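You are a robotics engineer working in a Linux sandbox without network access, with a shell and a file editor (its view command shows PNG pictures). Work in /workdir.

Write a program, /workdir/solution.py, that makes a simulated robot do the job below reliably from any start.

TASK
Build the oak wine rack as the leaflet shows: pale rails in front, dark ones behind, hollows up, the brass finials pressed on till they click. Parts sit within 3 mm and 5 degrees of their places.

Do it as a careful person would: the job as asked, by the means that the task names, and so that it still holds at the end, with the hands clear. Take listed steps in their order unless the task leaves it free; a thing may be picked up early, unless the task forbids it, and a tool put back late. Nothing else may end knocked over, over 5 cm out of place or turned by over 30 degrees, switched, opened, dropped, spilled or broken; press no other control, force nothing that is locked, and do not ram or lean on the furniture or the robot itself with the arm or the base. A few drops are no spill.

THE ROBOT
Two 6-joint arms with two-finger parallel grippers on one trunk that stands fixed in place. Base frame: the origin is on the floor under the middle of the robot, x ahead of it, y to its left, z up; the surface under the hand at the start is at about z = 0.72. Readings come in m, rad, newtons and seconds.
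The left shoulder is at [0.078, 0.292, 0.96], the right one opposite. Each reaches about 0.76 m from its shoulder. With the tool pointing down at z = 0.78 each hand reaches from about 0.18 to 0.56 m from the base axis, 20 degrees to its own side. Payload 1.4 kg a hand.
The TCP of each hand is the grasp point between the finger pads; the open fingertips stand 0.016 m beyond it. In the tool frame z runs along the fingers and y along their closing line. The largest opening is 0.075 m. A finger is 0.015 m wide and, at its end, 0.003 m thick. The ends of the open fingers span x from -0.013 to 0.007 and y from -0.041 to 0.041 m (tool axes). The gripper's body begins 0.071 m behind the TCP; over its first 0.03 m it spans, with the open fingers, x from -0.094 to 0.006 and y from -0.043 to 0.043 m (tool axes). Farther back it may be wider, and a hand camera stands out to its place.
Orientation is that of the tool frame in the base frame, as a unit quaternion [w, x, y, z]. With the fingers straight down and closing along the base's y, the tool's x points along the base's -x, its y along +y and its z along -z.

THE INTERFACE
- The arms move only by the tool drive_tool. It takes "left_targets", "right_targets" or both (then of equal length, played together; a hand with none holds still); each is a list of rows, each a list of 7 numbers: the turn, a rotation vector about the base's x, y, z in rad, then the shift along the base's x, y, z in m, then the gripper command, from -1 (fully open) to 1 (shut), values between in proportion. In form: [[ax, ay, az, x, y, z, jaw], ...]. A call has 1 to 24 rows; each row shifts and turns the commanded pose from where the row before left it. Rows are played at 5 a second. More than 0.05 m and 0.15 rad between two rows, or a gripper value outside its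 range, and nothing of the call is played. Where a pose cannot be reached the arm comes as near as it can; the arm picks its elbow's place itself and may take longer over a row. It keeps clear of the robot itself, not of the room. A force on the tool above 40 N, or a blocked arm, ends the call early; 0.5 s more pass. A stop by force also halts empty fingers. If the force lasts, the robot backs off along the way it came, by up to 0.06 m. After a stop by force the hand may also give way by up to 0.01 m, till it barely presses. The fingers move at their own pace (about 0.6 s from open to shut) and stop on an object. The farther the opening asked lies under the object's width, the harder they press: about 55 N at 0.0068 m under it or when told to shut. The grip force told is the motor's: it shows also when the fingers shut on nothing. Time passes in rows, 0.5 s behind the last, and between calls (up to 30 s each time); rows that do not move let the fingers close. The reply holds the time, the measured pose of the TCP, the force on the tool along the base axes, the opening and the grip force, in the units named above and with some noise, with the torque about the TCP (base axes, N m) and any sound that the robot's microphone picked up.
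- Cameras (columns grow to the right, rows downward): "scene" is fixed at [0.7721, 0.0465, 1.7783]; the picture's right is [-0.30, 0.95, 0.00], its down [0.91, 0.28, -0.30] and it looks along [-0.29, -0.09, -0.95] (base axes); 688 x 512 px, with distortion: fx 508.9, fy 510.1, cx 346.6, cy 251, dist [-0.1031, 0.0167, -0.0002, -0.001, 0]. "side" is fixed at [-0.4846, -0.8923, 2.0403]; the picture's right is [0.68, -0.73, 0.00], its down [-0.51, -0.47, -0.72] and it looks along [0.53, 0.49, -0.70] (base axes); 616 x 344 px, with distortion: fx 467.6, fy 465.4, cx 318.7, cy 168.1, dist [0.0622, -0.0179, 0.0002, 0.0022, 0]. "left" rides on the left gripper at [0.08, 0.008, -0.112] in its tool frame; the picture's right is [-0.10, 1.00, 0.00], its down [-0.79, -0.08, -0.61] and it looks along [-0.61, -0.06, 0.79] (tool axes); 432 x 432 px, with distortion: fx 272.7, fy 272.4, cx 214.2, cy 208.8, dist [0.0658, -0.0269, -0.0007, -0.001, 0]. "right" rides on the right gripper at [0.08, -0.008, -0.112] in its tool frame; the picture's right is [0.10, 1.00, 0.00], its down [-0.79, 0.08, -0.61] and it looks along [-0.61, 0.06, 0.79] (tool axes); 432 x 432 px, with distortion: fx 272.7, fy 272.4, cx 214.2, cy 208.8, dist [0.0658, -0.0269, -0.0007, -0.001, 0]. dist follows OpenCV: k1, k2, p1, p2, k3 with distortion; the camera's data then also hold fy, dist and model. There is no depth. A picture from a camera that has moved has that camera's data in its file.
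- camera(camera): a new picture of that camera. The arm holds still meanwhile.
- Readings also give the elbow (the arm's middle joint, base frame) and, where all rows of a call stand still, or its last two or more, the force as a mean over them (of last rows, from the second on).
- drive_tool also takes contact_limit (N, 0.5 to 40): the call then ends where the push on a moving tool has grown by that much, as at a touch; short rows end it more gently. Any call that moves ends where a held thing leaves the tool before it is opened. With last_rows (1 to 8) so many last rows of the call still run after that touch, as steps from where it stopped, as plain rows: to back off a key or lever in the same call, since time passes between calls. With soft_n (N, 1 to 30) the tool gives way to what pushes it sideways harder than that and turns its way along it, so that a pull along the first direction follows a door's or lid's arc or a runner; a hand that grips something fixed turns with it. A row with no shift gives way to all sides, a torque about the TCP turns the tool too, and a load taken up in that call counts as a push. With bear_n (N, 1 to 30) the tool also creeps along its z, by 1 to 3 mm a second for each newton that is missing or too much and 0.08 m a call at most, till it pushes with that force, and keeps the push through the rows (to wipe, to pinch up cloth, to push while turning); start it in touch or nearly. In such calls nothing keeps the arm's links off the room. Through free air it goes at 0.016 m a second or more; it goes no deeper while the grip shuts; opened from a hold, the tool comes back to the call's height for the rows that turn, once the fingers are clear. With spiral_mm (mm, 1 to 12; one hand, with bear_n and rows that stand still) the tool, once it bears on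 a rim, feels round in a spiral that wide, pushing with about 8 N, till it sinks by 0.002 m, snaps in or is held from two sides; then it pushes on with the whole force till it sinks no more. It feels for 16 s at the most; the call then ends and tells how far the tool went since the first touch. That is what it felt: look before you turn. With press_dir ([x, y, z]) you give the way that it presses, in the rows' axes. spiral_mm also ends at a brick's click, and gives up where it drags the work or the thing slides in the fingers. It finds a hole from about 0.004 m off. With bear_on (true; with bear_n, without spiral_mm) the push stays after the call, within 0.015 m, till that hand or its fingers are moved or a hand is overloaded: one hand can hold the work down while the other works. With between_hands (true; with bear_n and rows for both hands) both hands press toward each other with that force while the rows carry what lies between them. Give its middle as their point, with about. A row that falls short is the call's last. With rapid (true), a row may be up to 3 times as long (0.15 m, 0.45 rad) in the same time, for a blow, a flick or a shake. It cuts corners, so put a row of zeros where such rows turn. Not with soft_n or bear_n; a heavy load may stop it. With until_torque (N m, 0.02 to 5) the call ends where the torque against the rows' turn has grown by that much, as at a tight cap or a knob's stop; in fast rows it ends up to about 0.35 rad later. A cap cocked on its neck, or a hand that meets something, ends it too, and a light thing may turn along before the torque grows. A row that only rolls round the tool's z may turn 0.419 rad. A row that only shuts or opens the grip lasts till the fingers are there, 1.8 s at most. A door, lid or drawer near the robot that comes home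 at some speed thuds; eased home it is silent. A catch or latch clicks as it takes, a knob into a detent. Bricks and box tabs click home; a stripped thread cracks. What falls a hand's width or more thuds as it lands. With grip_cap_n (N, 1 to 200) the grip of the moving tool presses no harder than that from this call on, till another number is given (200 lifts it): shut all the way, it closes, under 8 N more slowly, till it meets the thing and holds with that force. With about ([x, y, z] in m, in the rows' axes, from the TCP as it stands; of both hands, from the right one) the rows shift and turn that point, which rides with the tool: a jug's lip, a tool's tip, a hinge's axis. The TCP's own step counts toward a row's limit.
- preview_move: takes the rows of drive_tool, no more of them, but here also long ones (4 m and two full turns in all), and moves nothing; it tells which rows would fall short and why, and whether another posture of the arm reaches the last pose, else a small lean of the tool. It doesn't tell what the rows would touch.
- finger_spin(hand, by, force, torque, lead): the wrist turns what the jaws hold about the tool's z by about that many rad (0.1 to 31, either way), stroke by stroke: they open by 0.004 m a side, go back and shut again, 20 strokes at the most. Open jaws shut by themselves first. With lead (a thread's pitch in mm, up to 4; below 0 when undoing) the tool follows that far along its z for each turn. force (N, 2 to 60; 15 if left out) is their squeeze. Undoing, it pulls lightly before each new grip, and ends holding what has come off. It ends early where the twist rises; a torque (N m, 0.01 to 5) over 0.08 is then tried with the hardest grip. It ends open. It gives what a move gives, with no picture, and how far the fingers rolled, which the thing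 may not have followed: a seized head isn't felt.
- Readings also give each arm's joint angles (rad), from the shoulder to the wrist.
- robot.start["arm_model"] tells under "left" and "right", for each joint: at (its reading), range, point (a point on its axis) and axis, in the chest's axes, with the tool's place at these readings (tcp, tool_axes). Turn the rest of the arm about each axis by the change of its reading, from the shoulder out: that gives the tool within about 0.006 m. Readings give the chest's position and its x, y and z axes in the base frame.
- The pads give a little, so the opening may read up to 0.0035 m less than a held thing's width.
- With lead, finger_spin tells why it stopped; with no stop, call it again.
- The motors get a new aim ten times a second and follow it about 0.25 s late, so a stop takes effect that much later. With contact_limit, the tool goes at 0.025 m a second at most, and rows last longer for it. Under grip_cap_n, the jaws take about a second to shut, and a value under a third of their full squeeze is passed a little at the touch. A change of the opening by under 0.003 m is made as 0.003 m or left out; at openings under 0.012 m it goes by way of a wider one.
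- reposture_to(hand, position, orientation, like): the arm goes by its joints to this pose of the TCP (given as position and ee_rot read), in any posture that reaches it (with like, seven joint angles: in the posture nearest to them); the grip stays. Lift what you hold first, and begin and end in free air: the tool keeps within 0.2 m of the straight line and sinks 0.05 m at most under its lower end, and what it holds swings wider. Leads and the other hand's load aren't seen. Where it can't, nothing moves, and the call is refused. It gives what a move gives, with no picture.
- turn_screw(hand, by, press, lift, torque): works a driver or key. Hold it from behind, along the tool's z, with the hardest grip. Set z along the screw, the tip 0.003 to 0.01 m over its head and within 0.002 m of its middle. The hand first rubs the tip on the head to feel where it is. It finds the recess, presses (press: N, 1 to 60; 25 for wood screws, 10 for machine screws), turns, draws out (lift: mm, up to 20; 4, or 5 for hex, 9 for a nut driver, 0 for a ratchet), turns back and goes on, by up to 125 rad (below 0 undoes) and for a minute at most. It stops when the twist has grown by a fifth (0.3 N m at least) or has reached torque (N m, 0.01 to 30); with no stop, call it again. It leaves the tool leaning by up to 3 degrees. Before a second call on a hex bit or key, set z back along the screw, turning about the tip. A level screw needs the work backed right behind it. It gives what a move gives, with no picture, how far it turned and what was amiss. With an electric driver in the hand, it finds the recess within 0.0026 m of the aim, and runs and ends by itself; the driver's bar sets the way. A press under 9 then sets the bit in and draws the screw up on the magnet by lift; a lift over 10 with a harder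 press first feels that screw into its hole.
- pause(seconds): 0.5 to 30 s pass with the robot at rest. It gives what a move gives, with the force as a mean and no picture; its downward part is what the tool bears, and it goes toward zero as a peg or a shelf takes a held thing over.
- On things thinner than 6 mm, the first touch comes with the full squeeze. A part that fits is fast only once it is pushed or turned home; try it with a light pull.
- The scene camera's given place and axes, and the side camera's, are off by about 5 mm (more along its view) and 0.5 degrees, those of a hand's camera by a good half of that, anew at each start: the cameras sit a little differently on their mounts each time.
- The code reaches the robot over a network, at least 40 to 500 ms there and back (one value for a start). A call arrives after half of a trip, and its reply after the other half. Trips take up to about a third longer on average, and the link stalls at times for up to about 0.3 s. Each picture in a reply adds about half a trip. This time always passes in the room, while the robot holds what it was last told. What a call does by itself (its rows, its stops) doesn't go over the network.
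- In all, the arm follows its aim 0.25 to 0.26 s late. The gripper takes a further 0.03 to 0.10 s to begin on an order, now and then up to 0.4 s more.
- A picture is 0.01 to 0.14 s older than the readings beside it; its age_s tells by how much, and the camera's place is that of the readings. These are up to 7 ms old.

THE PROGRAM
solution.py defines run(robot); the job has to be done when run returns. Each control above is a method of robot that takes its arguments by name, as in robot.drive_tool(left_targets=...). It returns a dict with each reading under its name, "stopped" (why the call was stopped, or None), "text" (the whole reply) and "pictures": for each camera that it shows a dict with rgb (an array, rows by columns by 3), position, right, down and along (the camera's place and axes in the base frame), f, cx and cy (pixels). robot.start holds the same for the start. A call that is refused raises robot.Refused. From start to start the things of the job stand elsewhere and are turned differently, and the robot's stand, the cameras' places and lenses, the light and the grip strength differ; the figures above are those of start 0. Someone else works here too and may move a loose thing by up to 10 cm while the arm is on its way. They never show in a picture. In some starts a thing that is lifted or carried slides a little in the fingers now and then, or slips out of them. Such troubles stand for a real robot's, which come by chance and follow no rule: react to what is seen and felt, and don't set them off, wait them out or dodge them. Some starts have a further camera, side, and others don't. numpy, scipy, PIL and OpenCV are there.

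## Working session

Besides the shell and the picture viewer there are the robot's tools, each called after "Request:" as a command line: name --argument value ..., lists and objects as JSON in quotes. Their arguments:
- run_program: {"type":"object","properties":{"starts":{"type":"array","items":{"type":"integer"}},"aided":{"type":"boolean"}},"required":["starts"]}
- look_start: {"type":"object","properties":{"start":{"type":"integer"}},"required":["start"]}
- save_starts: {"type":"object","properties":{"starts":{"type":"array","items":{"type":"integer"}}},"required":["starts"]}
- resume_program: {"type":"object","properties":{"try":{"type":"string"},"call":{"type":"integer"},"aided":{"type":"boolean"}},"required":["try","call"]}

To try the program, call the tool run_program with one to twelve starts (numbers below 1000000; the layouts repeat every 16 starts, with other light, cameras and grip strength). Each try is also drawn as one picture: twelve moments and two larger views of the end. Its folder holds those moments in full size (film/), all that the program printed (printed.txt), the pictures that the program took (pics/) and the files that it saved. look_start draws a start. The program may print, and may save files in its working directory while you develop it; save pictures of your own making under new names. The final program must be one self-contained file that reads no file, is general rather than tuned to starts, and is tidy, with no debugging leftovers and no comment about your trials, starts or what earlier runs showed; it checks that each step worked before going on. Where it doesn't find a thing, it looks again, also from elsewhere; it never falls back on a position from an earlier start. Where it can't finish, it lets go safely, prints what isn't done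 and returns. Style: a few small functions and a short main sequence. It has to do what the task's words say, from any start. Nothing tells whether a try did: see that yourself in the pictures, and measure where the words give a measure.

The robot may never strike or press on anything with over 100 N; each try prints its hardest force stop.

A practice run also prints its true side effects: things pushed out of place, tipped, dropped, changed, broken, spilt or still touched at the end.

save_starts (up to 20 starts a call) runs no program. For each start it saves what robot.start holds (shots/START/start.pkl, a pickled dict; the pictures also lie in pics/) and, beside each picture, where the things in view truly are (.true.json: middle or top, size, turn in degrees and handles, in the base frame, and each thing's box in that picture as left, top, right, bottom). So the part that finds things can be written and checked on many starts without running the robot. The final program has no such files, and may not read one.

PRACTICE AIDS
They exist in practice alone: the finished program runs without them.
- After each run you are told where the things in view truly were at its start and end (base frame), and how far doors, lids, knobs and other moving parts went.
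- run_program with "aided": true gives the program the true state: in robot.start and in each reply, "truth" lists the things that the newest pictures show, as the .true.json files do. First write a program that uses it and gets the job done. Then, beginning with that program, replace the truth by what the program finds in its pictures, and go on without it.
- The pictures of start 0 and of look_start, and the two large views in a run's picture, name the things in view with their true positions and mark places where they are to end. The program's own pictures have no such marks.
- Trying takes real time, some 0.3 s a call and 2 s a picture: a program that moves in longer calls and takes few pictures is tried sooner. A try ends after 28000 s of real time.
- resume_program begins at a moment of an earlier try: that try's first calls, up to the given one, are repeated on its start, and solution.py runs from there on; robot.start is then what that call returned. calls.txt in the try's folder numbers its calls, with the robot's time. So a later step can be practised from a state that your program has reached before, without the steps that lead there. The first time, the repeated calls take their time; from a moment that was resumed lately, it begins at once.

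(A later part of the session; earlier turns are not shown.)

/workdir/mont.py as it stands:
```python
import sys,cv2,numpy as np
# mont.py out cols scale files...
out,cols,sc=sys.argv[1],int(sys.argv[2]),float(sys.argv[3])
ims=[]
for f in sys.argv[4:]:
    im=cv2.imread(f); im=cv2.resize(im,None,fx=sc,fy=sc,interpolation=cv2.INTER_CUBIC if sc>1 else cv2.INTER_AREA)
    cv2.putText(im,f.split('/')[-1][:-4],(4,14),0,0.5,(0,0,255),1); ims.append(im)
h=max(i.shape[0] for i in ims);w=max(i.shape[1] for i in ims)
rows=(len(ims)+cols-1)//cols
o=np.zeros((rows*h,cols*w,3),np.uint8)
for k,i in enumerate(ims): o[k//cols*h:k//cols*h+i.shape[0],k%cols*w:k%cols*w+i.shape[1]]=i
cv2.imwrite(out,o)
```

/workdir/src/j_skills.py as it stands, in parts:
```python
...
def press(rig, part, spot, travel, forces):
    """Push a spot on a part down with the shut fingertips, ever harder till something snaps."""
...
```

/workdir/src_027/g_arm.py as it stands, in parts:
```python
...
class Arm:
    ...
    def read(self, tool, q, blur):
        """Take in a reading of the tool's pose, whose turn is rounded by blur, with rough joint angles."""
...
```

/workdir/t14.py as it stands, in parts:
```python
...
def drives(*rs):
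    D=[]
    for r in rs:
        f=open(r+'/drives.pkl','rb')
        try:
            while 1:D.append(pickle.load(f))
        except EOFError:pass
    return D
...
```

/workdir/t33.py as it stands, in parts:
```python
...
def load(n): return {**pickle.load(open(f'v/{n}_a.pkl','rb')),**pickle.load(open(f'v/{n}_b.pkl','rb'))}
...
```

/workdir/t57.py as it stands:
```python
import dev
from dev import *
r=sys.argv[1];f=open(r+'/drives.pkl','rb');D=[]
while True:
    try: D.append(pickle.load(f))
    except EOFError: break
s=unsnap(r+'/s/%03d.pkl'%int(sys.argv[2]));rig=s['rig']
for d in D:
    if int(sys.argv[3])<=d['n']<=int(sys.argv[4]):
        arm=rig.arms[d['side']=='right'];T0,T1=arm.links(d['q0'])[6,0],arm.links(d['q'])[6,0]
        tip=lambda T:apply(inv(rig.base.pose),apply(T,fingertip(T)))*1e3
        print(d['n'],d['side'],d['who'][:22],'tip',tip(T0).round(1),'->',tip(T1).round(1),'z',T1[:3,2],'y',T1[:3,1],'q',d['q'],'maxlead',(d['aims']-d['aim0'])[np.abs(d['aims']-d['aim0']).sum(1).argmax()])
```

```bash
cd /workdir; grep -n -B12 -A12 "look#24 " runs/028_start301/log.txt | cut -c1-220;  grep -n -B3 -A10 "look#179 " runs/028_start22/log.txt | cut -c1-200; python3 mont.py /tmp/m.png 2 0.75 runs/028_start301/o/023_* runs/028_start301/o/024_* runs/028_start22/o/179_* runs/028_start27/o/215_*
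```

```text
93-   step want [0.   8.37 0.   5.29 0.   0.  ] got [  0.04  16.31 -12.42  17.05   2.4   -0.14] lead [-3.36  0.49 -8.5   5.7  11.78  2.52] F [0.8, 0.3, -1.6]
94-  settle [-0.32  0.16  1.61  0.38  0.1   0.79 -0.53  0.39] -> [ 0.27  0.23  0.4   0.72  0.18 -0.33 -0.47  0.62]
95- look#23 ['left', 'right'] [0.73, 0.86] l d[-0.6   0.75  0.51 -2.18  0.99  1.52] r d[-0.04 -0.06 -0.09 -0.28  0.27 -0.17] | dark rail 0.93 d[-0.46  0.52  0.99 -8.09  0.64  1.81] est-true [ 0.86  0.96 -0.12] tilt 1
96-   step want [ 0.    6.43 -8.2   0.    0.    0.  ] got [-0.72 -3.97 -9.06  4.34  1.4   5.35] lead [-2.96 17.04 -7.73  3.   10.79 -1.41] F [-6.2, 0.8, -0.9]
97-   step want [ 0.    9.3   0.    0.    0.   -1.94] got [ -0.22  14.84 -16.72   6.28  -0.64  -5.11] lead [-2.75 11.5   9.   -3.28 11.43 -1.3 ] F [0.8, -0.2, -0.3]
98-   step want [0.  0.  6.9 0.  0.  0. ] got [  0.5    7.15  16.4  -11.83   1.    -2.33] lead [-3.25  4.35  4.69  8.56 10.43  1.03] F [1.4, 0.4, 0.1]
99-   step want [  0.     0.   -16.49  15.15   0.     2.17] got [  0.13  -6.07 -41.52  34.08   1.18   4.9 ] lead [ -3.38  10.41  16.3  -10.38   9.25   0.28] F [-6.8, -0.3, -0.2]
100-   step want [ 0.   14.25  0.    0.    0.    0.  ] got [ -0.52  30.02 -11.07  -4.15  -5.01  -0.97] lead [-2.86 -5.36 27.37 -6.23 14.26  1.26] F [6.2, 1.0, 4.4]
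101-   step want [  0.   -14.53  14.42   0.     0.     0.  ] got [-1.36 -5.38 47.73  0.24  0.23 -7.06] lead [ -1.5  -23.8   -5.94  -6.47  14.04   8.32] F [5.8, 0.5, 0.6]
102-   step want [  0.   -13.01 -28.22   0.     0.     5.94] got [  0.48 -39.95 -41.42   3.59   2.19  12.85] lead [ -1.99   3.14   7.26 -10.06  11.84   1.42] F [-3.6, 0.5, -1.4]
103-   step want [ 0.   26.09 11.91  0.    0.   -2.99] got [-0.31 34.94  7.22  1.42  2.21 -7.4 ] lead [ -1.68  -0.28  21.55 -11.48   9.63   1.5 ] F [2.6, 0.4, -0.2]
104-  settle [ 0.85 -0.1  -0.13  1.22 -0.12 -0.36 -0.15  0.6 ] -> [-0.31  0.13  0.52  0.03  0.11  0.28 -0.16  0.28]
105: look#24 ['left', 'right'] [0.23, 0.63] l d[0. 0. 0. 0. 0. 0.] r d[0. 0. 0. 0. 0. 0.] | dark rail 0.2 d[0. 0. 0. 0. 0. 0.] est-true [6.92 0.7  1.57] tilt 0
106-   step want [ 0.   19.03  0.    0.    0.    0.  ] got [  0.14   0.23  14.43 -13.17  -4.26  -3.07] lead [-0.74 27.37 -7.98 10.08  7.29  3.87] F [-4.1, 0.6, 0.5]
107-   step want [0.   7.61 0.   0.   0.   0.  ] got [  2.21  19.84 -38.04  19.35 -10.95   4.86] lead [-2.95 15.13 30.06 -9.26 18.24 -0.99] F [4.2, 1.5, 6.6]
108-   step want [0.   7.61 0.   0.   0.   0.  ] got [ 1.6  -7.86 21.12 -8.26 -8.11 -2.51] lead [-4.55 30.61  8.94 -1.   26.34  1.52] F [3.5, 0.7, 5.3]
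109-   step want [0.   7.61 0.   0.   0.   0.  ] got [ 0.14 -2.95  9.7  -7.5  -0.66 -4.93] lead [-4.69 41.16 -0.76  6.5  27.    6.45] F [-0.8, 1.5, 5.1]
110-  slide [0.89 2.9  7.92] left [ 1.39  2.53  3.9  12.45 -9.18 -1.22] F [4.0, 0.7, 0.6] w 23.5
111- look#25 ['left', 'right'] [0.16, 0.65] l d[0. 0. 0. 0. 0. 0.] r d[0. 0. 0. 0. 0. 0.] | dark rail 0.1 d[0. 0. 0. 0. 0. 0.] est-true [ 6.65 -2.58  3.16] tilt 1
112-   step want [  0.     0.   -13.82   5.51  16.29   4.43] got [  0.87 -26.11  36.83  -4.13  17.74   9.93] lead [ -1.24  31.58 -74.74  31.49  19.73   3.09] F [-16.3, 1.0, 0.0]
113-   step want [  0.    15.37 -31.99   0.     0.     0.  ] got [  0.84 -23.62  67.61 -23.44 -12.78  10.79] lead [  -2.08   70.57 -174.33   54.93   32.51   -7.71] F [-35.4, -0.2, 2.4]
114-  settle [ 1.88  1.82 -0.14  1.54  1.89  0.61  0.48 -0.36] -> [ 8.8  -0.03  1.23  7.46 -0.03  1.27  0.02 -0.75]
115- look#26 ['left', 'right'] [0.68, 0.83] l d[  5.91   1.86   8.65  -5.98 -34.39   1.51] r d[-0.25  0.35 -0.29 -0.26  1.05  0.35] | dark rail 0.85 d[  6.21   2.09   9.31  -2.66 -35.21  -0.51] est-true [0.59 0.33 0.04] 
116-  settle [ 7.66 -1.61  0.62  6.26 -1.57  1.05  0.27 -0.33] -> [ 7.66 -1.61  0.62  6.26 -1.57  1.05  0.27 -0.33]
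117-- RECOVER the dark rail does not go over its pegs call 93
672-   step want [  0.     0.     0.   -11.93   0.    -2.6 ] got [-4.67  0.2   0.37 -9.95  0.22 -3.55] lead [ -1.07  10.17   2.68 -14.06  -1.25  -6.9 ] F [-0.6, 0.6, 0.8]
673-  settle [ 2.22  1.37  0.87  0.36 -0.09 -0.06] -> [0.38 1.56 0.73 0.15 0.26 0.07]
674-  slide [ 0.  0. 40.] left [ 0.17 -0.15  0.13  1.1   0.69 -0.56] F [-0.2, 0.8, -1.1] w 20.7
675: look#179 ['right'] [0.29] r d[0. 0. 0. 0. 0. 0.] | finial 0.44 d[0. 0. 0. 0. 0. 0.] 
676-- place r p[6 0 5] z[-0.7  0.  -0.7] y[ 0. -1.  0.] c0.09 s0 call 735
677-  travel right left [-3.33 -2.95  6.45  3.44  3.42 -0.03] cpu 2.2 clock 1397.0
678-  travel left left [  9.73  12.82 -23.05  22.07  -6.78   8.71] cpu 0.0 clock 1403.0
679- look#180 ['right', 'left'] [0.84, 0.91] l d[ 0.44 -0.02  0.91 -2.38 -2.19 -0.86] r d[-0.74  1.06 -1.29  2.02  4.01  0.83] | finial 0.74 d[-0.63  1.11 -0.99  2.89 -0.38  0.83] 
680-  slide [ -1.07  -1.34 -13.16] left [ 1.2  -0.18  5.27  9.84 -8.17  4.59] F [2.9, 2.5, 0.6] w 20.7
681- look#181 ['right', 'left'] [0.84, 0.9] l d[ 0.03  0.01  0.01 -0.06  0.07 -0.2 ] r d[-0.05  0.24 -0.82 -0.38  1.11 -0.42] | finial 0.69 d[-0.08  0.27 -0.75  1.75 -5.16 -0.37] 
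682-   step want [  0.     0.    -7.69   0.     0.   -11.69] got [ -0.93  -1.4   -5.84  -2.78   5.46 -11.05] lead [ -3.9  -19.29 -11.5   -7.39  12.16  -9.58] F [-0.5, -0.2, -1.4]
683-   step want [ 0.    0.    0.    0.   -9.18  6.68] got [  0.1    0.75  -2.04  -2.42 -16.26   8.42] lead [ -4.   -20.04  -9.47  -4.97  -1.37   2.67] F [0.9, 0.2, -1.2]
684-   step want [0.   0.   0.   4.49 0.   7.17] got [-1.82 -0.59 -1.56  8.01  1.24  2.61] lead [ -2.18 -19.45  -7.9    4.31  -2.6    7.23] F [0.1, -0.2, -0.6]
685-  settle [ 1.42 -0.42  1.45  0.29 -0.1 ] -> [ 0.    0.24 -0.06  0.39  0.25]
```

View /tmp/m.png

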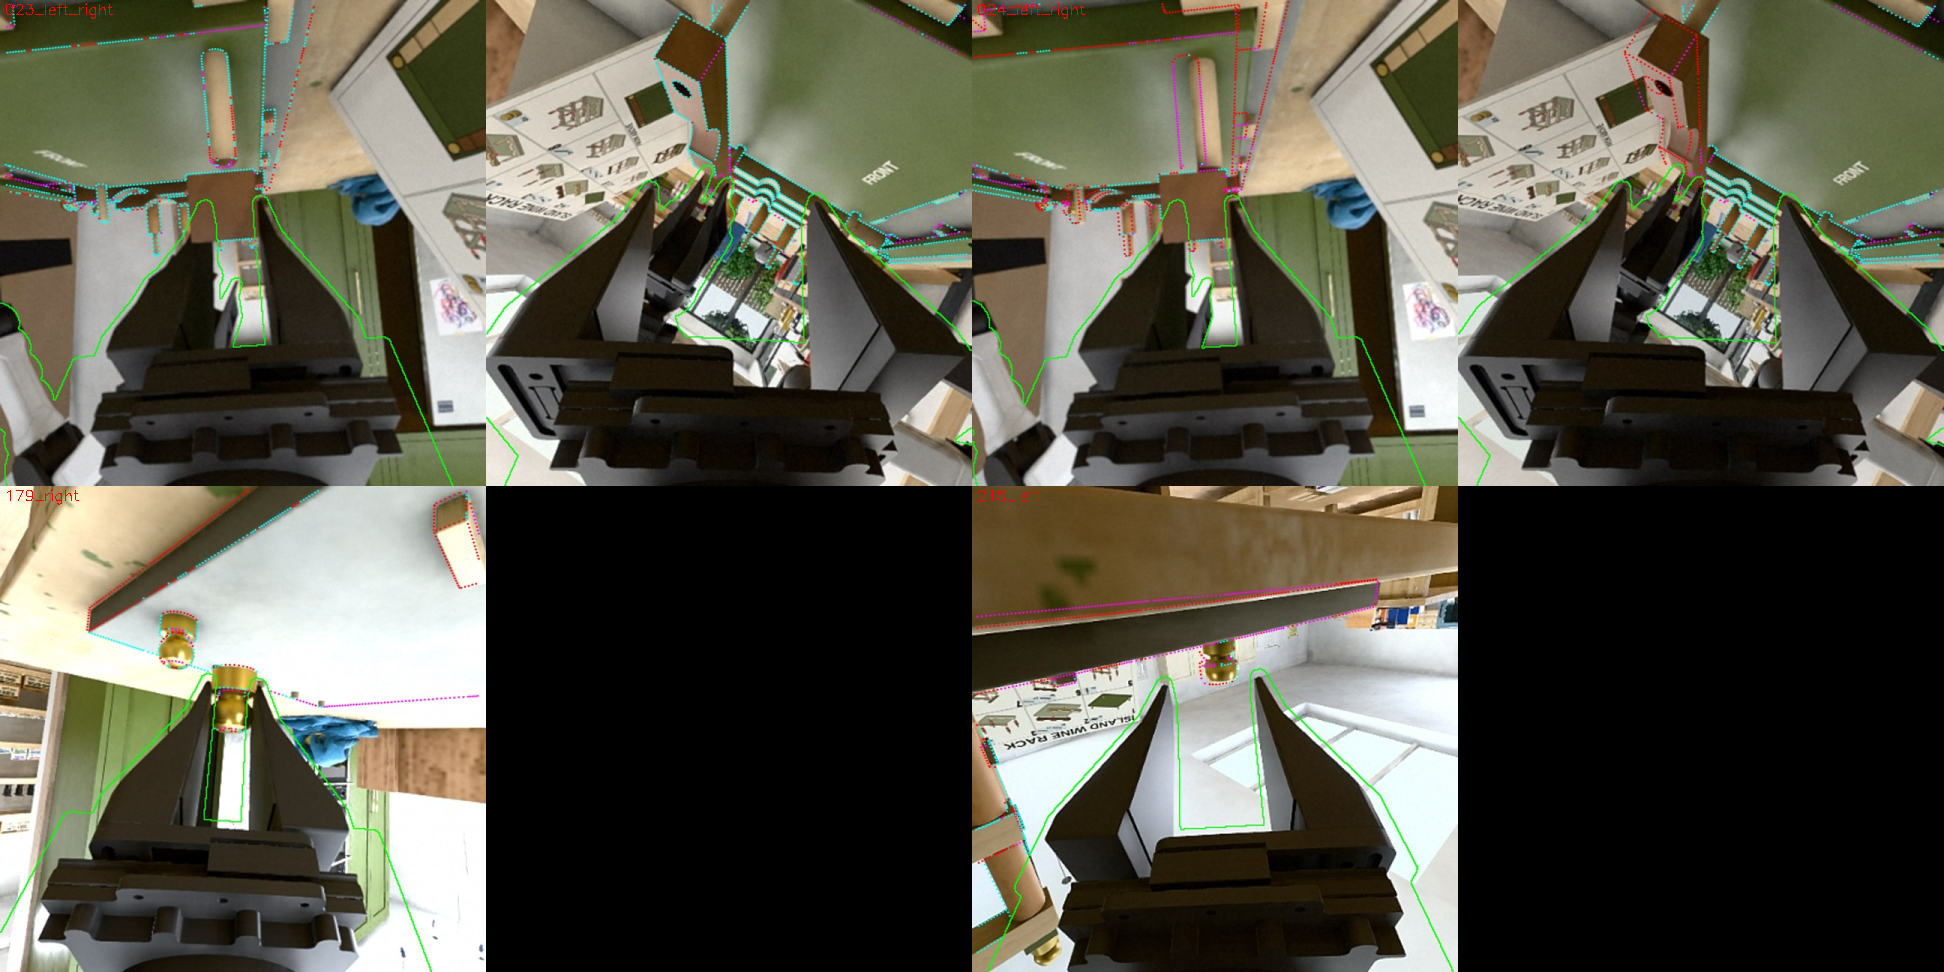

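```bash
cd /workdir; sed -n 60,94p runs/028_start301/log.txt | cut -c1-200; python3 t57.py runs/028_start301 23 70 93 | cut -c1-200 | awk '{print $1,$2,$3; }' | head -0; python3 - <<'E'
import sys;sys.path.insert(0,'/workdir')
from dev import *
f=open('/workdir/runs/028_start301/drives.pkl','rb')
while True:
    try: d=pickle.load(f)
    except EOFError: break
    if d['n'] in (60,66,72,80,100,104,108): print(d['n'],d['side'],d['who'],'q',d['q'],d['held'])
E
```

```text
  found | dark rail | 0.79? [ -20 -180   12] tilt0 yaw0
- survey None [-0.02 -0.18  0.01]
  travel right left [-2.71 -5.12 -8.71  4.96 -1.66  1.02] cpu 0.0 clock 115.3
 look#15 ['right'] [0.87] r d[-0.06 -0.32  0.54 -1.76  2.73 -2.13]
  found | dark rail | 0.86 [ -20 -180   12] tilt0 yaw0 | (L 0.30 [-155 -184    9] tilt49 yaw179)
  lost []
== seat 0 dark rail [0, 1] call 39 clock 115.3 19:03:56
 look#16 ['scene'] [0.91]
  travel right left [ 3.42  2.96  3.4   2.08 -1.41 -3.32] cpu 0.0 clock 127.6
- pick [ -20 -236   12] tilt0 yaw0 l p[90  0  9] z[-0.8  0.  -0.6] y[-0. -1. -0.] c0.37 s0
  travel left left [ -2.23   5.28  -3.13   6.87   7.78 -10.25] cpu 1.6 clock 136.3
 look#17 ['left'] [0.77] l d[-0.75 -0.42 -0.44  3.63 -1.42 -3.13] | dark rail 0.87 d[ 0.18 -0.03 -0.05 -0.35  0.01  0.3 ] est-true [0.12 0.03 0.08] tilt 0
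  slide [ 19.04  -1.15 -17.8 ] left [ 1.    0.61 -1.94  2.02  4.69  1.36] F [-1.7, 3.6, 0.8] w 44.0
 look#18 ['left'] [0.71] l d[ 0.47  0.2  -0.5  -1.27  3.04  1.16] | dark rail 0.72 d[ 0.23 -0.09 -0.02  0.29  0.01  0.22] est-true [ 0.35 -0.06  0.06] tilt 0
  slide [ 14.7    0.06 -12.42] left [ 0.38 -0.36 -0.37  2.81  2.36 -2.26] F [-1.9, 2.5, 0.9] w 44.0
  settle [ 0.38 -0.36 -0.37  0.17  0.14 -0.14] -> [ 0.38 -0.36 -0.37  0.17  0.14 -0.14]
  slide [ 0.  0. 40.] left [-1.67  2.02  1.06  9.04  5.24 -0.55] F [1.4, -1.9, -1.4] w 23.5
 look#19 ['left'] [0.83] l d[-0.54  0.2  -1.73  2.35  2.08 -0.63] | dark rail 0.93 d[-0.27  0.14 -1.84  4.51  5.48  1.04] est-true [ 1.03 -0.32  0.02] tilt 1
- place l p[90  0  9] z[-0.8  0.  -0.6] y[-0. -1. -0.] c1.30 s20 call 51
  travel left left [ -0.65  -6.39  20.08 -15.18  -2.66  -2.82] cpu 4.5 clock 161.9
  travel right left [-0.09 -3.18 -2.4  -6.89 -6.42  2.4 ] cpu 0.0 clock 167.6
 look#20 ['left', 'right', 'scene'] [0.83, 0.85, 0.9] l d[-7.71  4.09 -0.56 -5.42  9.09  3.6 ] r d[ 0.26 -1.31 -1.19 -3.58  3.97 -1.66] | dark rail 0.95 d[-7.51  2.96 -0.23 -8.08  5.01  3.79] est-true
  slide [  5.64  -4.82 -14.97] left [-4.45 -2.77  2.82  3.33 13.78 -4.41] F [-5.9, 0.4, -1.0] w 23.5
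 look#21 ['left', 'right'] [0.69, 0.86] l d[-4.19 -0.21 -1.08  2.55 10.15 -3.09] r d[ 0.14  0.1   0.23 -0.11 -0.15  0.41] | dark rail 0.85 d[-4.56 -0.06 -0.9  -1.02  1.22 -3.23] est-true [0.75 0.65 0.
   step want [-4.85  0.   -5.6   0.    0.   -7.41] got [ -5.21   2.15 -22.04  11.54  -0.04  -4.06] lead [-4.08  5.85  8.6   0.57  3.26 -7.2 ] F [-3.7, 1.0, -0.3]
   step want [ 0.    7.63  0.    2.55  0.   -3.03] got [-0.65 15.61 -2.75  4.3  -0.73 -6.73] lead [-3.43  4.02 11.35  4.73  3.98 -3.5 ] F [5.4, 0.4, 2.7]
   step want [ 0.   -6.88  0.    0.    2.42  2.67] got [ -1.7  -16.44   7.87   2.73   1.92   4.44] lead [-1.73 -7.52  3.48  2.    8.6   2.24] F [-2.8, 0.0, 0.1]
   step want [ 0.    0.    0.   -5.48  8.71  0.  ] got [  0.7    7.29  -0.15 -10.5    8.24   2.45] lead [ -2.43 -14.81   3.63  -1.05   9.07  -0.21] F [0.6, 0.1, -1.0]
  settle [-0.16 -1.9   0.25  0.05 -1.88  0.53  0.18  0.48] -> [-0.21  0.38  0.27 -0.18  0.38  0.3   0.02  0.46]
 look#22 ['left', 'right'] [0.66, 0.86] l d[-1.62  0.78 -2.18  3.69  4.17 -0.1 ] r d[ 0.06  0.18  0.22  0.25 -0.39  0.26] | dark rail 0.88 d[-1.68  0.25 -3.2  13.3   3.47  0.16] est-true [0.77 0.67 0.
   step want [ 0.   -7.36  0.    0.    0.    1.82] got [ -1.01  -2.78 -28.97  21.74   1.2    3.96] lead [ -1.67 -18.11  32.95 -21.14   7.37   0.87] F [3.8, 0.2, -0.4]
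   step want [ 0.    0.   13.57 -7.73  0.    0.  ] got [  1.61  -1.61  49.27 -32.84  -6.87  -0.1 ] lead [ -3.29 -16.5   -2.75   3.96  14.24   0.98] F [6.3, 0.6, -1.2]
   step want [  0.     0.   -23.71  15.36   0.     0.  ] got [  0.03 -17.   -10.63   1.86   0.06  -1.4 ] lead [ -3.31   0.5  -20.92  17.46  14.18   2.38] F [-3.2, 0.5, -1.1]
   step want [0.   8.37 0.   5.29 0.   0.  ] got [  0.04  16.31 -12.42  17.05   2.4   -0.14] lead [-3.36  0.49 -8.5   5.7  11.78  2.52] F [0.8, 0.3, -1.6]
  settle [-0.32  0.16  1.61  0.38  0.1   0.79 -0.53  0.39] -> [ 0.27  0.23  0.4   0.72  0.18 -0.33 -0.47  0.62]
80 left step/settle/settle q [-0.11  1.27 -1.01  1.1  -0.88  1.46] dark rail
```

```bash
cd /workdir; cat > t61.py <<'E'
import glob,pickle,numpy as np,re
R=[]
for r in sorted(glob.glob('runs/02[3578]_*')):
    if r.endswith('027_start302') or r.endswith('027_start301'): continue
    f=open(r+'/drives.pkl','rb');D=[]
    while True:
        try: D.append(pickle.load(f))
        except EOFError: break
    L=open(r+'/log.txt').read()
    calls=[(int(m[2]),float(m[1])) for m in re.finditer(r'- place .* c([\d.]+) s\d+ call (\d+)',L)]
    ends=sorted(int(m) for m in re.findall(r'(?:== seat.*|RECOVER.*|- leave|- press.*) call (\d+)',L))
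    rec={int(m[2]):m[1] for m in re.finditer(r'RECOVER (.*) call (\d+)',L)}
    for c,cost in calls:
        e=next((x for x in ends if x>c),10**9);d=[x for x in D if c<x['n']<=e and x['held'] and 'travel' not in x['who']]
        if d: R.append((d[0]['q'][2],len(d),max(np.linalg.norm(x['F']) for x in d),cost,d[0]['held'],r[5:],c,rec.get(e,'')))
R.sort()
for lo,hi in((-2,-0.95),(-0.95,-0.85),(-0.85,-0.75),(-0.75,-0.6),(-0.6,-0.3),(-0.3,0.3),(0.3,2)):
    S=[x for x in R if lo<=x[0]<hi]
    if S: print(lo,hi,len(S),'steps %.1f'%np.mean([x[1] for x in S]),'F %.1f max %.1f'%(np.mean([x[2] for x in S]),max(x[2] for x in S)),'fails',sum(bool(x[-1]) for x in S))
for x in R:
    if x[0]<-0.85 or x[2]>9 or x[1]>22 or x[-1]: print('%.2f n%d F%.1f c%.2f %s %s %d %s'%x)
E
python3 t61.py | cut -c1-150
```

```text
-0.95 -0.85 3 steps 30.3 F 23.2 max 35.5 fails 2
-0.85 -0.75 1 steps 5.0 F 3.7 max 3.7 fails 0
-0.75 -0.6 47 steps 9.3 F 3.7 max 6.2 fails 0
-0.6 -0.3 206 steps 8.3 F 3.3 max 6.6 fails 2
-0.3 0.3 150 steps 7.3 F 2.7 max 7.7 fails 1
0.3 2 47 steps 7.1 F 2.3 max 5.3 fails 0
-0.94 n24 F35.5 c1.30 dark rail 028_start301 51 the dark rail does not go over its pegs
-0.94 n10 F27.1 c1.20 dark rail 023_start61 33 the dark rail does not go over its pegs
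-0.93 n57 F7.1 c1.69 dark rail 023_start33 32 
-0.50 n10 F3.1 c0.00 post 023_start18 154 the post does not go over its pegs
-0.37 n31 F3.4 c0.04 post 028_start18 310 
-0.35 n12 F3.1 c0.01 post 028_start18 281 the post does not go over its pegs
-0.33 n25 F6.6 c0.73 dark rail 028_start18 48 
0.02 n16 F7.7 c0.48 pale rail 027_start303 85 the pale rail has not gone over its pegs
```

```bash
cd /workdir; awk '/place.*call 281/{f=1} f{print; n++} n>62{exit}' runs/028_start18/log.txt | cut -c1-215 | sed 's/  */ /g; s/ [lr] d\[[^]]*\]//g'
```

```text
- place r p[ 2 0 22] z[ 0.3 0. -1. ] y[-0. 1. 0.] c0.01 s0 call 281
 travel right left [ 0.39 0.24 -0.29 2.61 1.95 -1.56] cpu 0.8 clock 499.1
 travel left left [ -3.52 -2.71 -0.03 -9.16 3.89 -10.63] cpu 0.0 clock 504.5
 look#72 ['right', 'left'] [0.81, 0.85] | post 0.7 d[-0.31 0.61 -0.47 3.02 4.53 0.17] est-true [-0.43 -0.21 15.49] tilt 1
 slide [ -1.58 1.21 -14.49] left [ 0.72 -0.1 0.95 -3.12 -0.71 -0.59] F [0.5, -1.0, 1.0] w 22.2
 look#73 ['right', 'left'] [0.81, 0.83] | post 0.69 d[-0.01 -0.27 -0.3 -0.67 4.29 -0.05] est-true [ 0.36 -0.13 15.75] tilt 1
 step want [ 0. 0. 0. -8.46 0. -5.05] got [ 1.33 3. 7.91 -11.15 -2.99 -1.04] lead [ 3.53 16.92 -7.14 -2.97 -7.1 -8.27] F [-1.0, -0.4, 0.4]
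 step want [ 0. 0. -5.85 0. 0. -13.19] got [ 0.06 0.85 0.23 -0.49 0.36 -9.78] lead [ 3.47 16.06 -13.22 -2.49 -7.45 -11.68] F [-1.8, -0.5, -0.1]
 step want [ 0. 0. -5.86 0. 0. -7.35] got [-0.2 4.48 -8.24 3.41 0.89 -8.76] lead [ 3.66 11.58 -10.83 -5.9 -8.34 -10.28] F [-3.0, -0.8, -0.4]
 step want [ 0. -6. 0. 0. 0. 0.] got [ 1.91 -2.81 -7.17 8.81 -1.47 0.71] lead [ 1.76 -19.17 -3.66 -14.71 -6.87 -10.99] F [1.7, 0.7, -0.8]
 step want [ 0. 0. 0. -3.63 0. -10.06] got [-0.2 0.54 -0.39 0.22 0.34 -7.61] lead [ 1.96 -19.71 -3.28 -18.57 -7.21 -13.44] F [0.6, 0.9, -1.4]
 step want [ 0. 0. 0. -3.54 0. -4.47] got [ 1.21 -2.36 2.68 -2.5 -0.14 -4.94] lead [ 0.74 -17.35 -5.96 -19.61 -7.07 -12.97] F [1.8, 1.4, -0.8]
 step want [ 0. 0. 0. -3.78 0. -6.67] got [ 0.21 0.05 -0.08 0.02 -0.33 -6.66] lead [ 0.53 -17.4 -5.88 -23.42 -6.74 -12.98] F [2.0, 0.3, -0.5]
 step want [ 0. 0. 0. -3.83 0. -2.18] got [ 0.16 0.04 -0.07 -0.06 0.03 0.08] lead [ 0.38 -17.44 -5.8 -27.18 -6.77 -15.24] F [-1.3, -1.0, -1.0]
 step want [ 0. 0. 0. -3.82 0. -3.13] got [-0.29 -0.19 -0.04 -0.06 1.71 -7.54] lead [ 0.67 -17.25 -5.76 -30.94 -8.48 -10.83] F [-1.0, -0.4, -0.2]
 step want [ 0. 0. 0. -3.79 0. 2.93] got [ 0.85 -0.06 -0.2 0.14 -1.55 4.97] lead [ -0.18 -17.19 -5.56 -34.88 -6.93 2.49] F [-1.9, -0.3, -1.3]
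 settle [ 2.41 0.74 -0.3 -0.1 -0.2 ] -> [ 1.12 0.31 -0.03 0.29 0.01]
 look#74 ['right', 'left'] [0.79, 0.84] | post 0.7 d[ 0.08 -0.22 -0.37 -1.6 4.04 1.05] est-true [ 0.3 0.57 15.72] tilt 0
 step want [ 0. 0. 0. -4.03 0. 0. ] got [-0.22 0.43 -6.18 6.82 0.08 -1.94] lead [ 0.05 -17.56 1.28 -45.72 -7.05 3.71] F [0.1, 0.3, -0.6]
 settle [ 1.07 0.49 0.11 0.34 -0.15] -> [ 1.17 0.54 -0.41 0.34 -0.14]
 look#75 ['right', 'left'] [0.8, 0.84] | post 0.69 d[-0.29 -0.12 -0.02 -0.76 2.92 -0.11] est-true [ 0.48 0.7 15.15] tilt 0
 settle [ 1.45 0.6 -0.46 0.36 -0.24] -> [ 1.45 0.6 -0.46 0.36 -0.24]
- RECOVER the post does not go over its pegs call 303
 slide [ 0. 0. 28.] left [ 0.99 0.3 2.68 2.74 -5.77 0.11] F [-0.3, 0.1, -1.6] w 22.2
 travel left left [ 2.96 11.91 -2.87 0.06 -1.95 1.33] cpu 0.0 clock 530.8
 travel right left [ 7.09 8.92 -2.14 -1.92 -2.36 9.23] cpu 2.5 clock 541.2
 look#76 ['scene'] [0.86]
 ODD turned post [-274. -409. 263.] {'yaw': -31.0, 'tilt': 5}
 lost []
== seat 5 post [3] call 310 clock 541.2 19:17:16
- place r p[ 1 0 23] z[ 0.3 0. -1. ] y[-0. 1. 0.] c0.04 s0 call 310
 travel right left [-1.5 -5.27 6.41 0.39 -1.01 6.02] cpu 2.1 clock 553.0
 travel left left [ -0.6 -12.86 6.15 -9.68 -2.53 -5.69] cpu 0.0 clock 560.2
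 look#77 ['right', 'left'] [0.76, 0.87] | post 0.69 d[ 0.5 -0.76 -0.17 -5.75 0.47 -0.43] est-true [ 0.42 -0.03 15.41] tilt 1
 slide [ -2.42 2. -13.41] left [-0.53 0.94 -0.12 4.55 1.58 -4.52] F [0.9, -0.9, 0.5] w 22.2
 look#78 ['right', 'left'] [0.76, 0.87] | post 0.71 d[-0.52 0.43 -0.57 2.06 3.87 0.06] est-true [-0.16 0.06 15.44] tilt 1
 step want [ 0. 3.41 0. -7.28 0. 0. ] got [-0.72 3.89 1.14 -2.74 -0.54 0.32] lead [ 3.88 12.99 9.74 -18.5 9.35 9.52] F [0.6, -0.9, 1.3]
 step want [ 0. 0. 0. -5.58 0. 0. ] got [-0.34 -0.69 3.92 -4.83 1.64 0.03] lead [ 4.21 13.69 5.82 -19.25 7.72 9.49] F [-0.4, -0.1, 0.3]
 step want [ 0. 0. 0. 0. 4.23 -20.2 ] got [ 1.11 0.46 -0.07 -0.11 -0.42 -11.53] lead [ 3.1 13.23 5.9 -19.13 12.37 -14.49] F [0.4, 0.2, 0.2]
 step want [ 0. 0. 0. 0. 4.71 -14.49] got [ -0.03 -0.25 1.99 0.16 2.83 -18.34] lead [ 3.13 13.49 3.9 -19.29 14.25 -10.64] F [0.2, -0.3, 0.1]
 step want [ 0. 0. 0. 0. 5.67 -11.34] got [ 0.21 0.34 8.65 -8.85 3.35 -12.08] lead [ 2.92 13.15 -4.74 -10.44 16.57 -9.9 ] F [0.1, 0.1, -0.6]
 step want [ 0. -7.62 0. 0. 0. 6.45] got [-1.12 -1.86 -0.67 1.52 -0.06 3.02] lead [ 4.04 -22.2 -4.07 -11.96 16.63 11.58] F [1.8, 0.2, -0.9]
 step want [ 0. -7.6 0. 0. 0. 6.4] got [ 0.38 -3.64 -0.11 -0.17 -1.75 8.01] lead [ 3.66 -26.17 -3.96 -11.79 18.38 9.96] F [0.4, 0.0, -1.3]
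 step want [ 0. -4.07 0. 0. 0. 0. ] got [ 0.39 -4.2 0.01 2.65 -0.02 0.84] lead [ 3.27 -26.04 -3.97 -14.44 18.39 9.12] F [1.7, -0.1, -0.3]
 step want [ 0. 0. 0. 0. 2.91 -12.47] got [ 0.29 -0.68 0.14 1.35 1.35 -11.76] lead [ 2.98 -25.36 -4.11 -15.8 19.95 -9.52] F [1.0, -0.1, -1.5]
 step want [ 0. 0. 0. 0. 4.91 -13.32] got [ 0.55 -6.5 7.07 -3.02 1.99 -11.41] lead [ 2.42 -18.86 -11.18 -12.78 22.86 -11.44] F [-0.8, 0.1, 0.3]
 settle [ 1.98 0.92 -0.58 0.09 -0.09] -> [ 1.44 1.18 -0.53 0.01 0.43]
 look#79 ['right', 'left'] [0.75, 0.86] | post 0.63 d[-0.08 0.02 -0.55 -3.76 3.21 0.41] est-true [ 0.48 0.16 15.17] tilt 1
 step want [ 0. 0. 0. -5.94 0. 0. ] got [-1.05 0.48 -1.27 0.96 0.84 -2.08] lead [ 2.61 -17.72 -11.25 -18.55 22.85 -10.22] F [1.2, -0.6, -1.1]
 step want [ 0. 0. 0. -5.78 0. 0. ] got [ 0.31 0.09 -0.15 -0.14 0.06 0.14] lead [ 2.29 -17.81 -11.09 -24.19 22.79 -10.36] F [0.3, 0.0, -0.8]
 step want [ 0. 0. 0. -5.79 0. 0. ] got [-0.46 0.25 -1.21 0.77 -0.09 -0.15] lead [ 2.75 -18.07 -9.89 -30.75 22.88 -10.21] F [0.6, 0.1, -1.1]
 step want [ 0. 0. 0. -5.24 0. 0. ] got [ 0.04 0.06 -0.1 -0.12 0.11 0.75] lead [ 2.71 -18.13 -9.79 -35.87 22.77 -10.96] F [0.7, 0.8, -0.5]
 step want [ 0. 0. 0. -5.15 0. 0. ] got [ 0.11 0.26 -0.66 0.98 -0.07 -0.77] lead [ 2.59 -18.39 -9.13 -42. 22.84 -10.19] F [-2.8, -1.1, -1.5]
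 step want [ 0. 0. 0. -5. 0. 0.] got [-0.39 -2.44 3.82 -3.8 0.15 0.68] lead [ 2.98 -15.95 -12.94 -43.21 22.7 -10.87] F [0.5, -0.2, -0.5]
 settle [ 1.65 0.84 -0.47 0.13 0.35] -> [ 1.34 0.71 -0.67 0.1 0.44]
 look#80 ['right', 'left'] [0.76, 0.87] | post 0.64 d[-0.34 -0.12 -0.22 -3.21 3.26 -0.43] est-true [-0.32 0.33 14.83] tilt 1
 step want [ 0. 4.58 0. -6.07 0. 0. ] got [-3.44 3.08 4.63 -5.62 5.21 -1.62] lead [ 5.28 16.97 -18.25 -42.72 18.72 -10.11] F [-1.6, -1.0, 0.5]
 settle [ 1.63 0.86 -0.73 0.2 0.36] -> [ 1.59 -0.14 -0.09 0.06 0.3 ]
 look#81 ['right', 'left'] [0.77, 0.87] | post 0.78 d[ 0.62 -0.81 -12.02 0.84 0.35 -1.5 ] est-true [-0.17 -0. 2.92] tilt 1
 step want [ 0. 0. -41.75 45.43 0. 0. ] got [ -0.61 7.08 -48.23 49.3 5.29 -2.73] lead [ 4.67 11.38 -12.91 4.11 14.3 -8.36] F [0.0, 0.2, 1.7]
 step want [ 0. -6.55 0. 0. -5.9 10.45] got [ 3.83 -5.06 -0.39 -0.13 -8.79 17.96] lead [ 0.84 -21.22 -12.52 4.24 -5.25 1.49] F [1.0, 0.5, -0.6]
 step want [ 0. -3.41 0. 0. -5.1 2.42] got [-0.11 -6.39 -0.48 -0.01 -1.69 0.17] lead [ 0.95 -18.24 -12.04 4.25 -8.66 7.43] F [0.6, -0.2, -1.1]
 step want [ 0. 0. 0. 0. -4.02 4.86] got [-0.26 -3.1 -0.06 -0.58 -7.33 3.22] lead [ 1.21 -15.14 -11.98 4.83 -5.34 9.06] F [0.7, 1.0, -2.1]
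```

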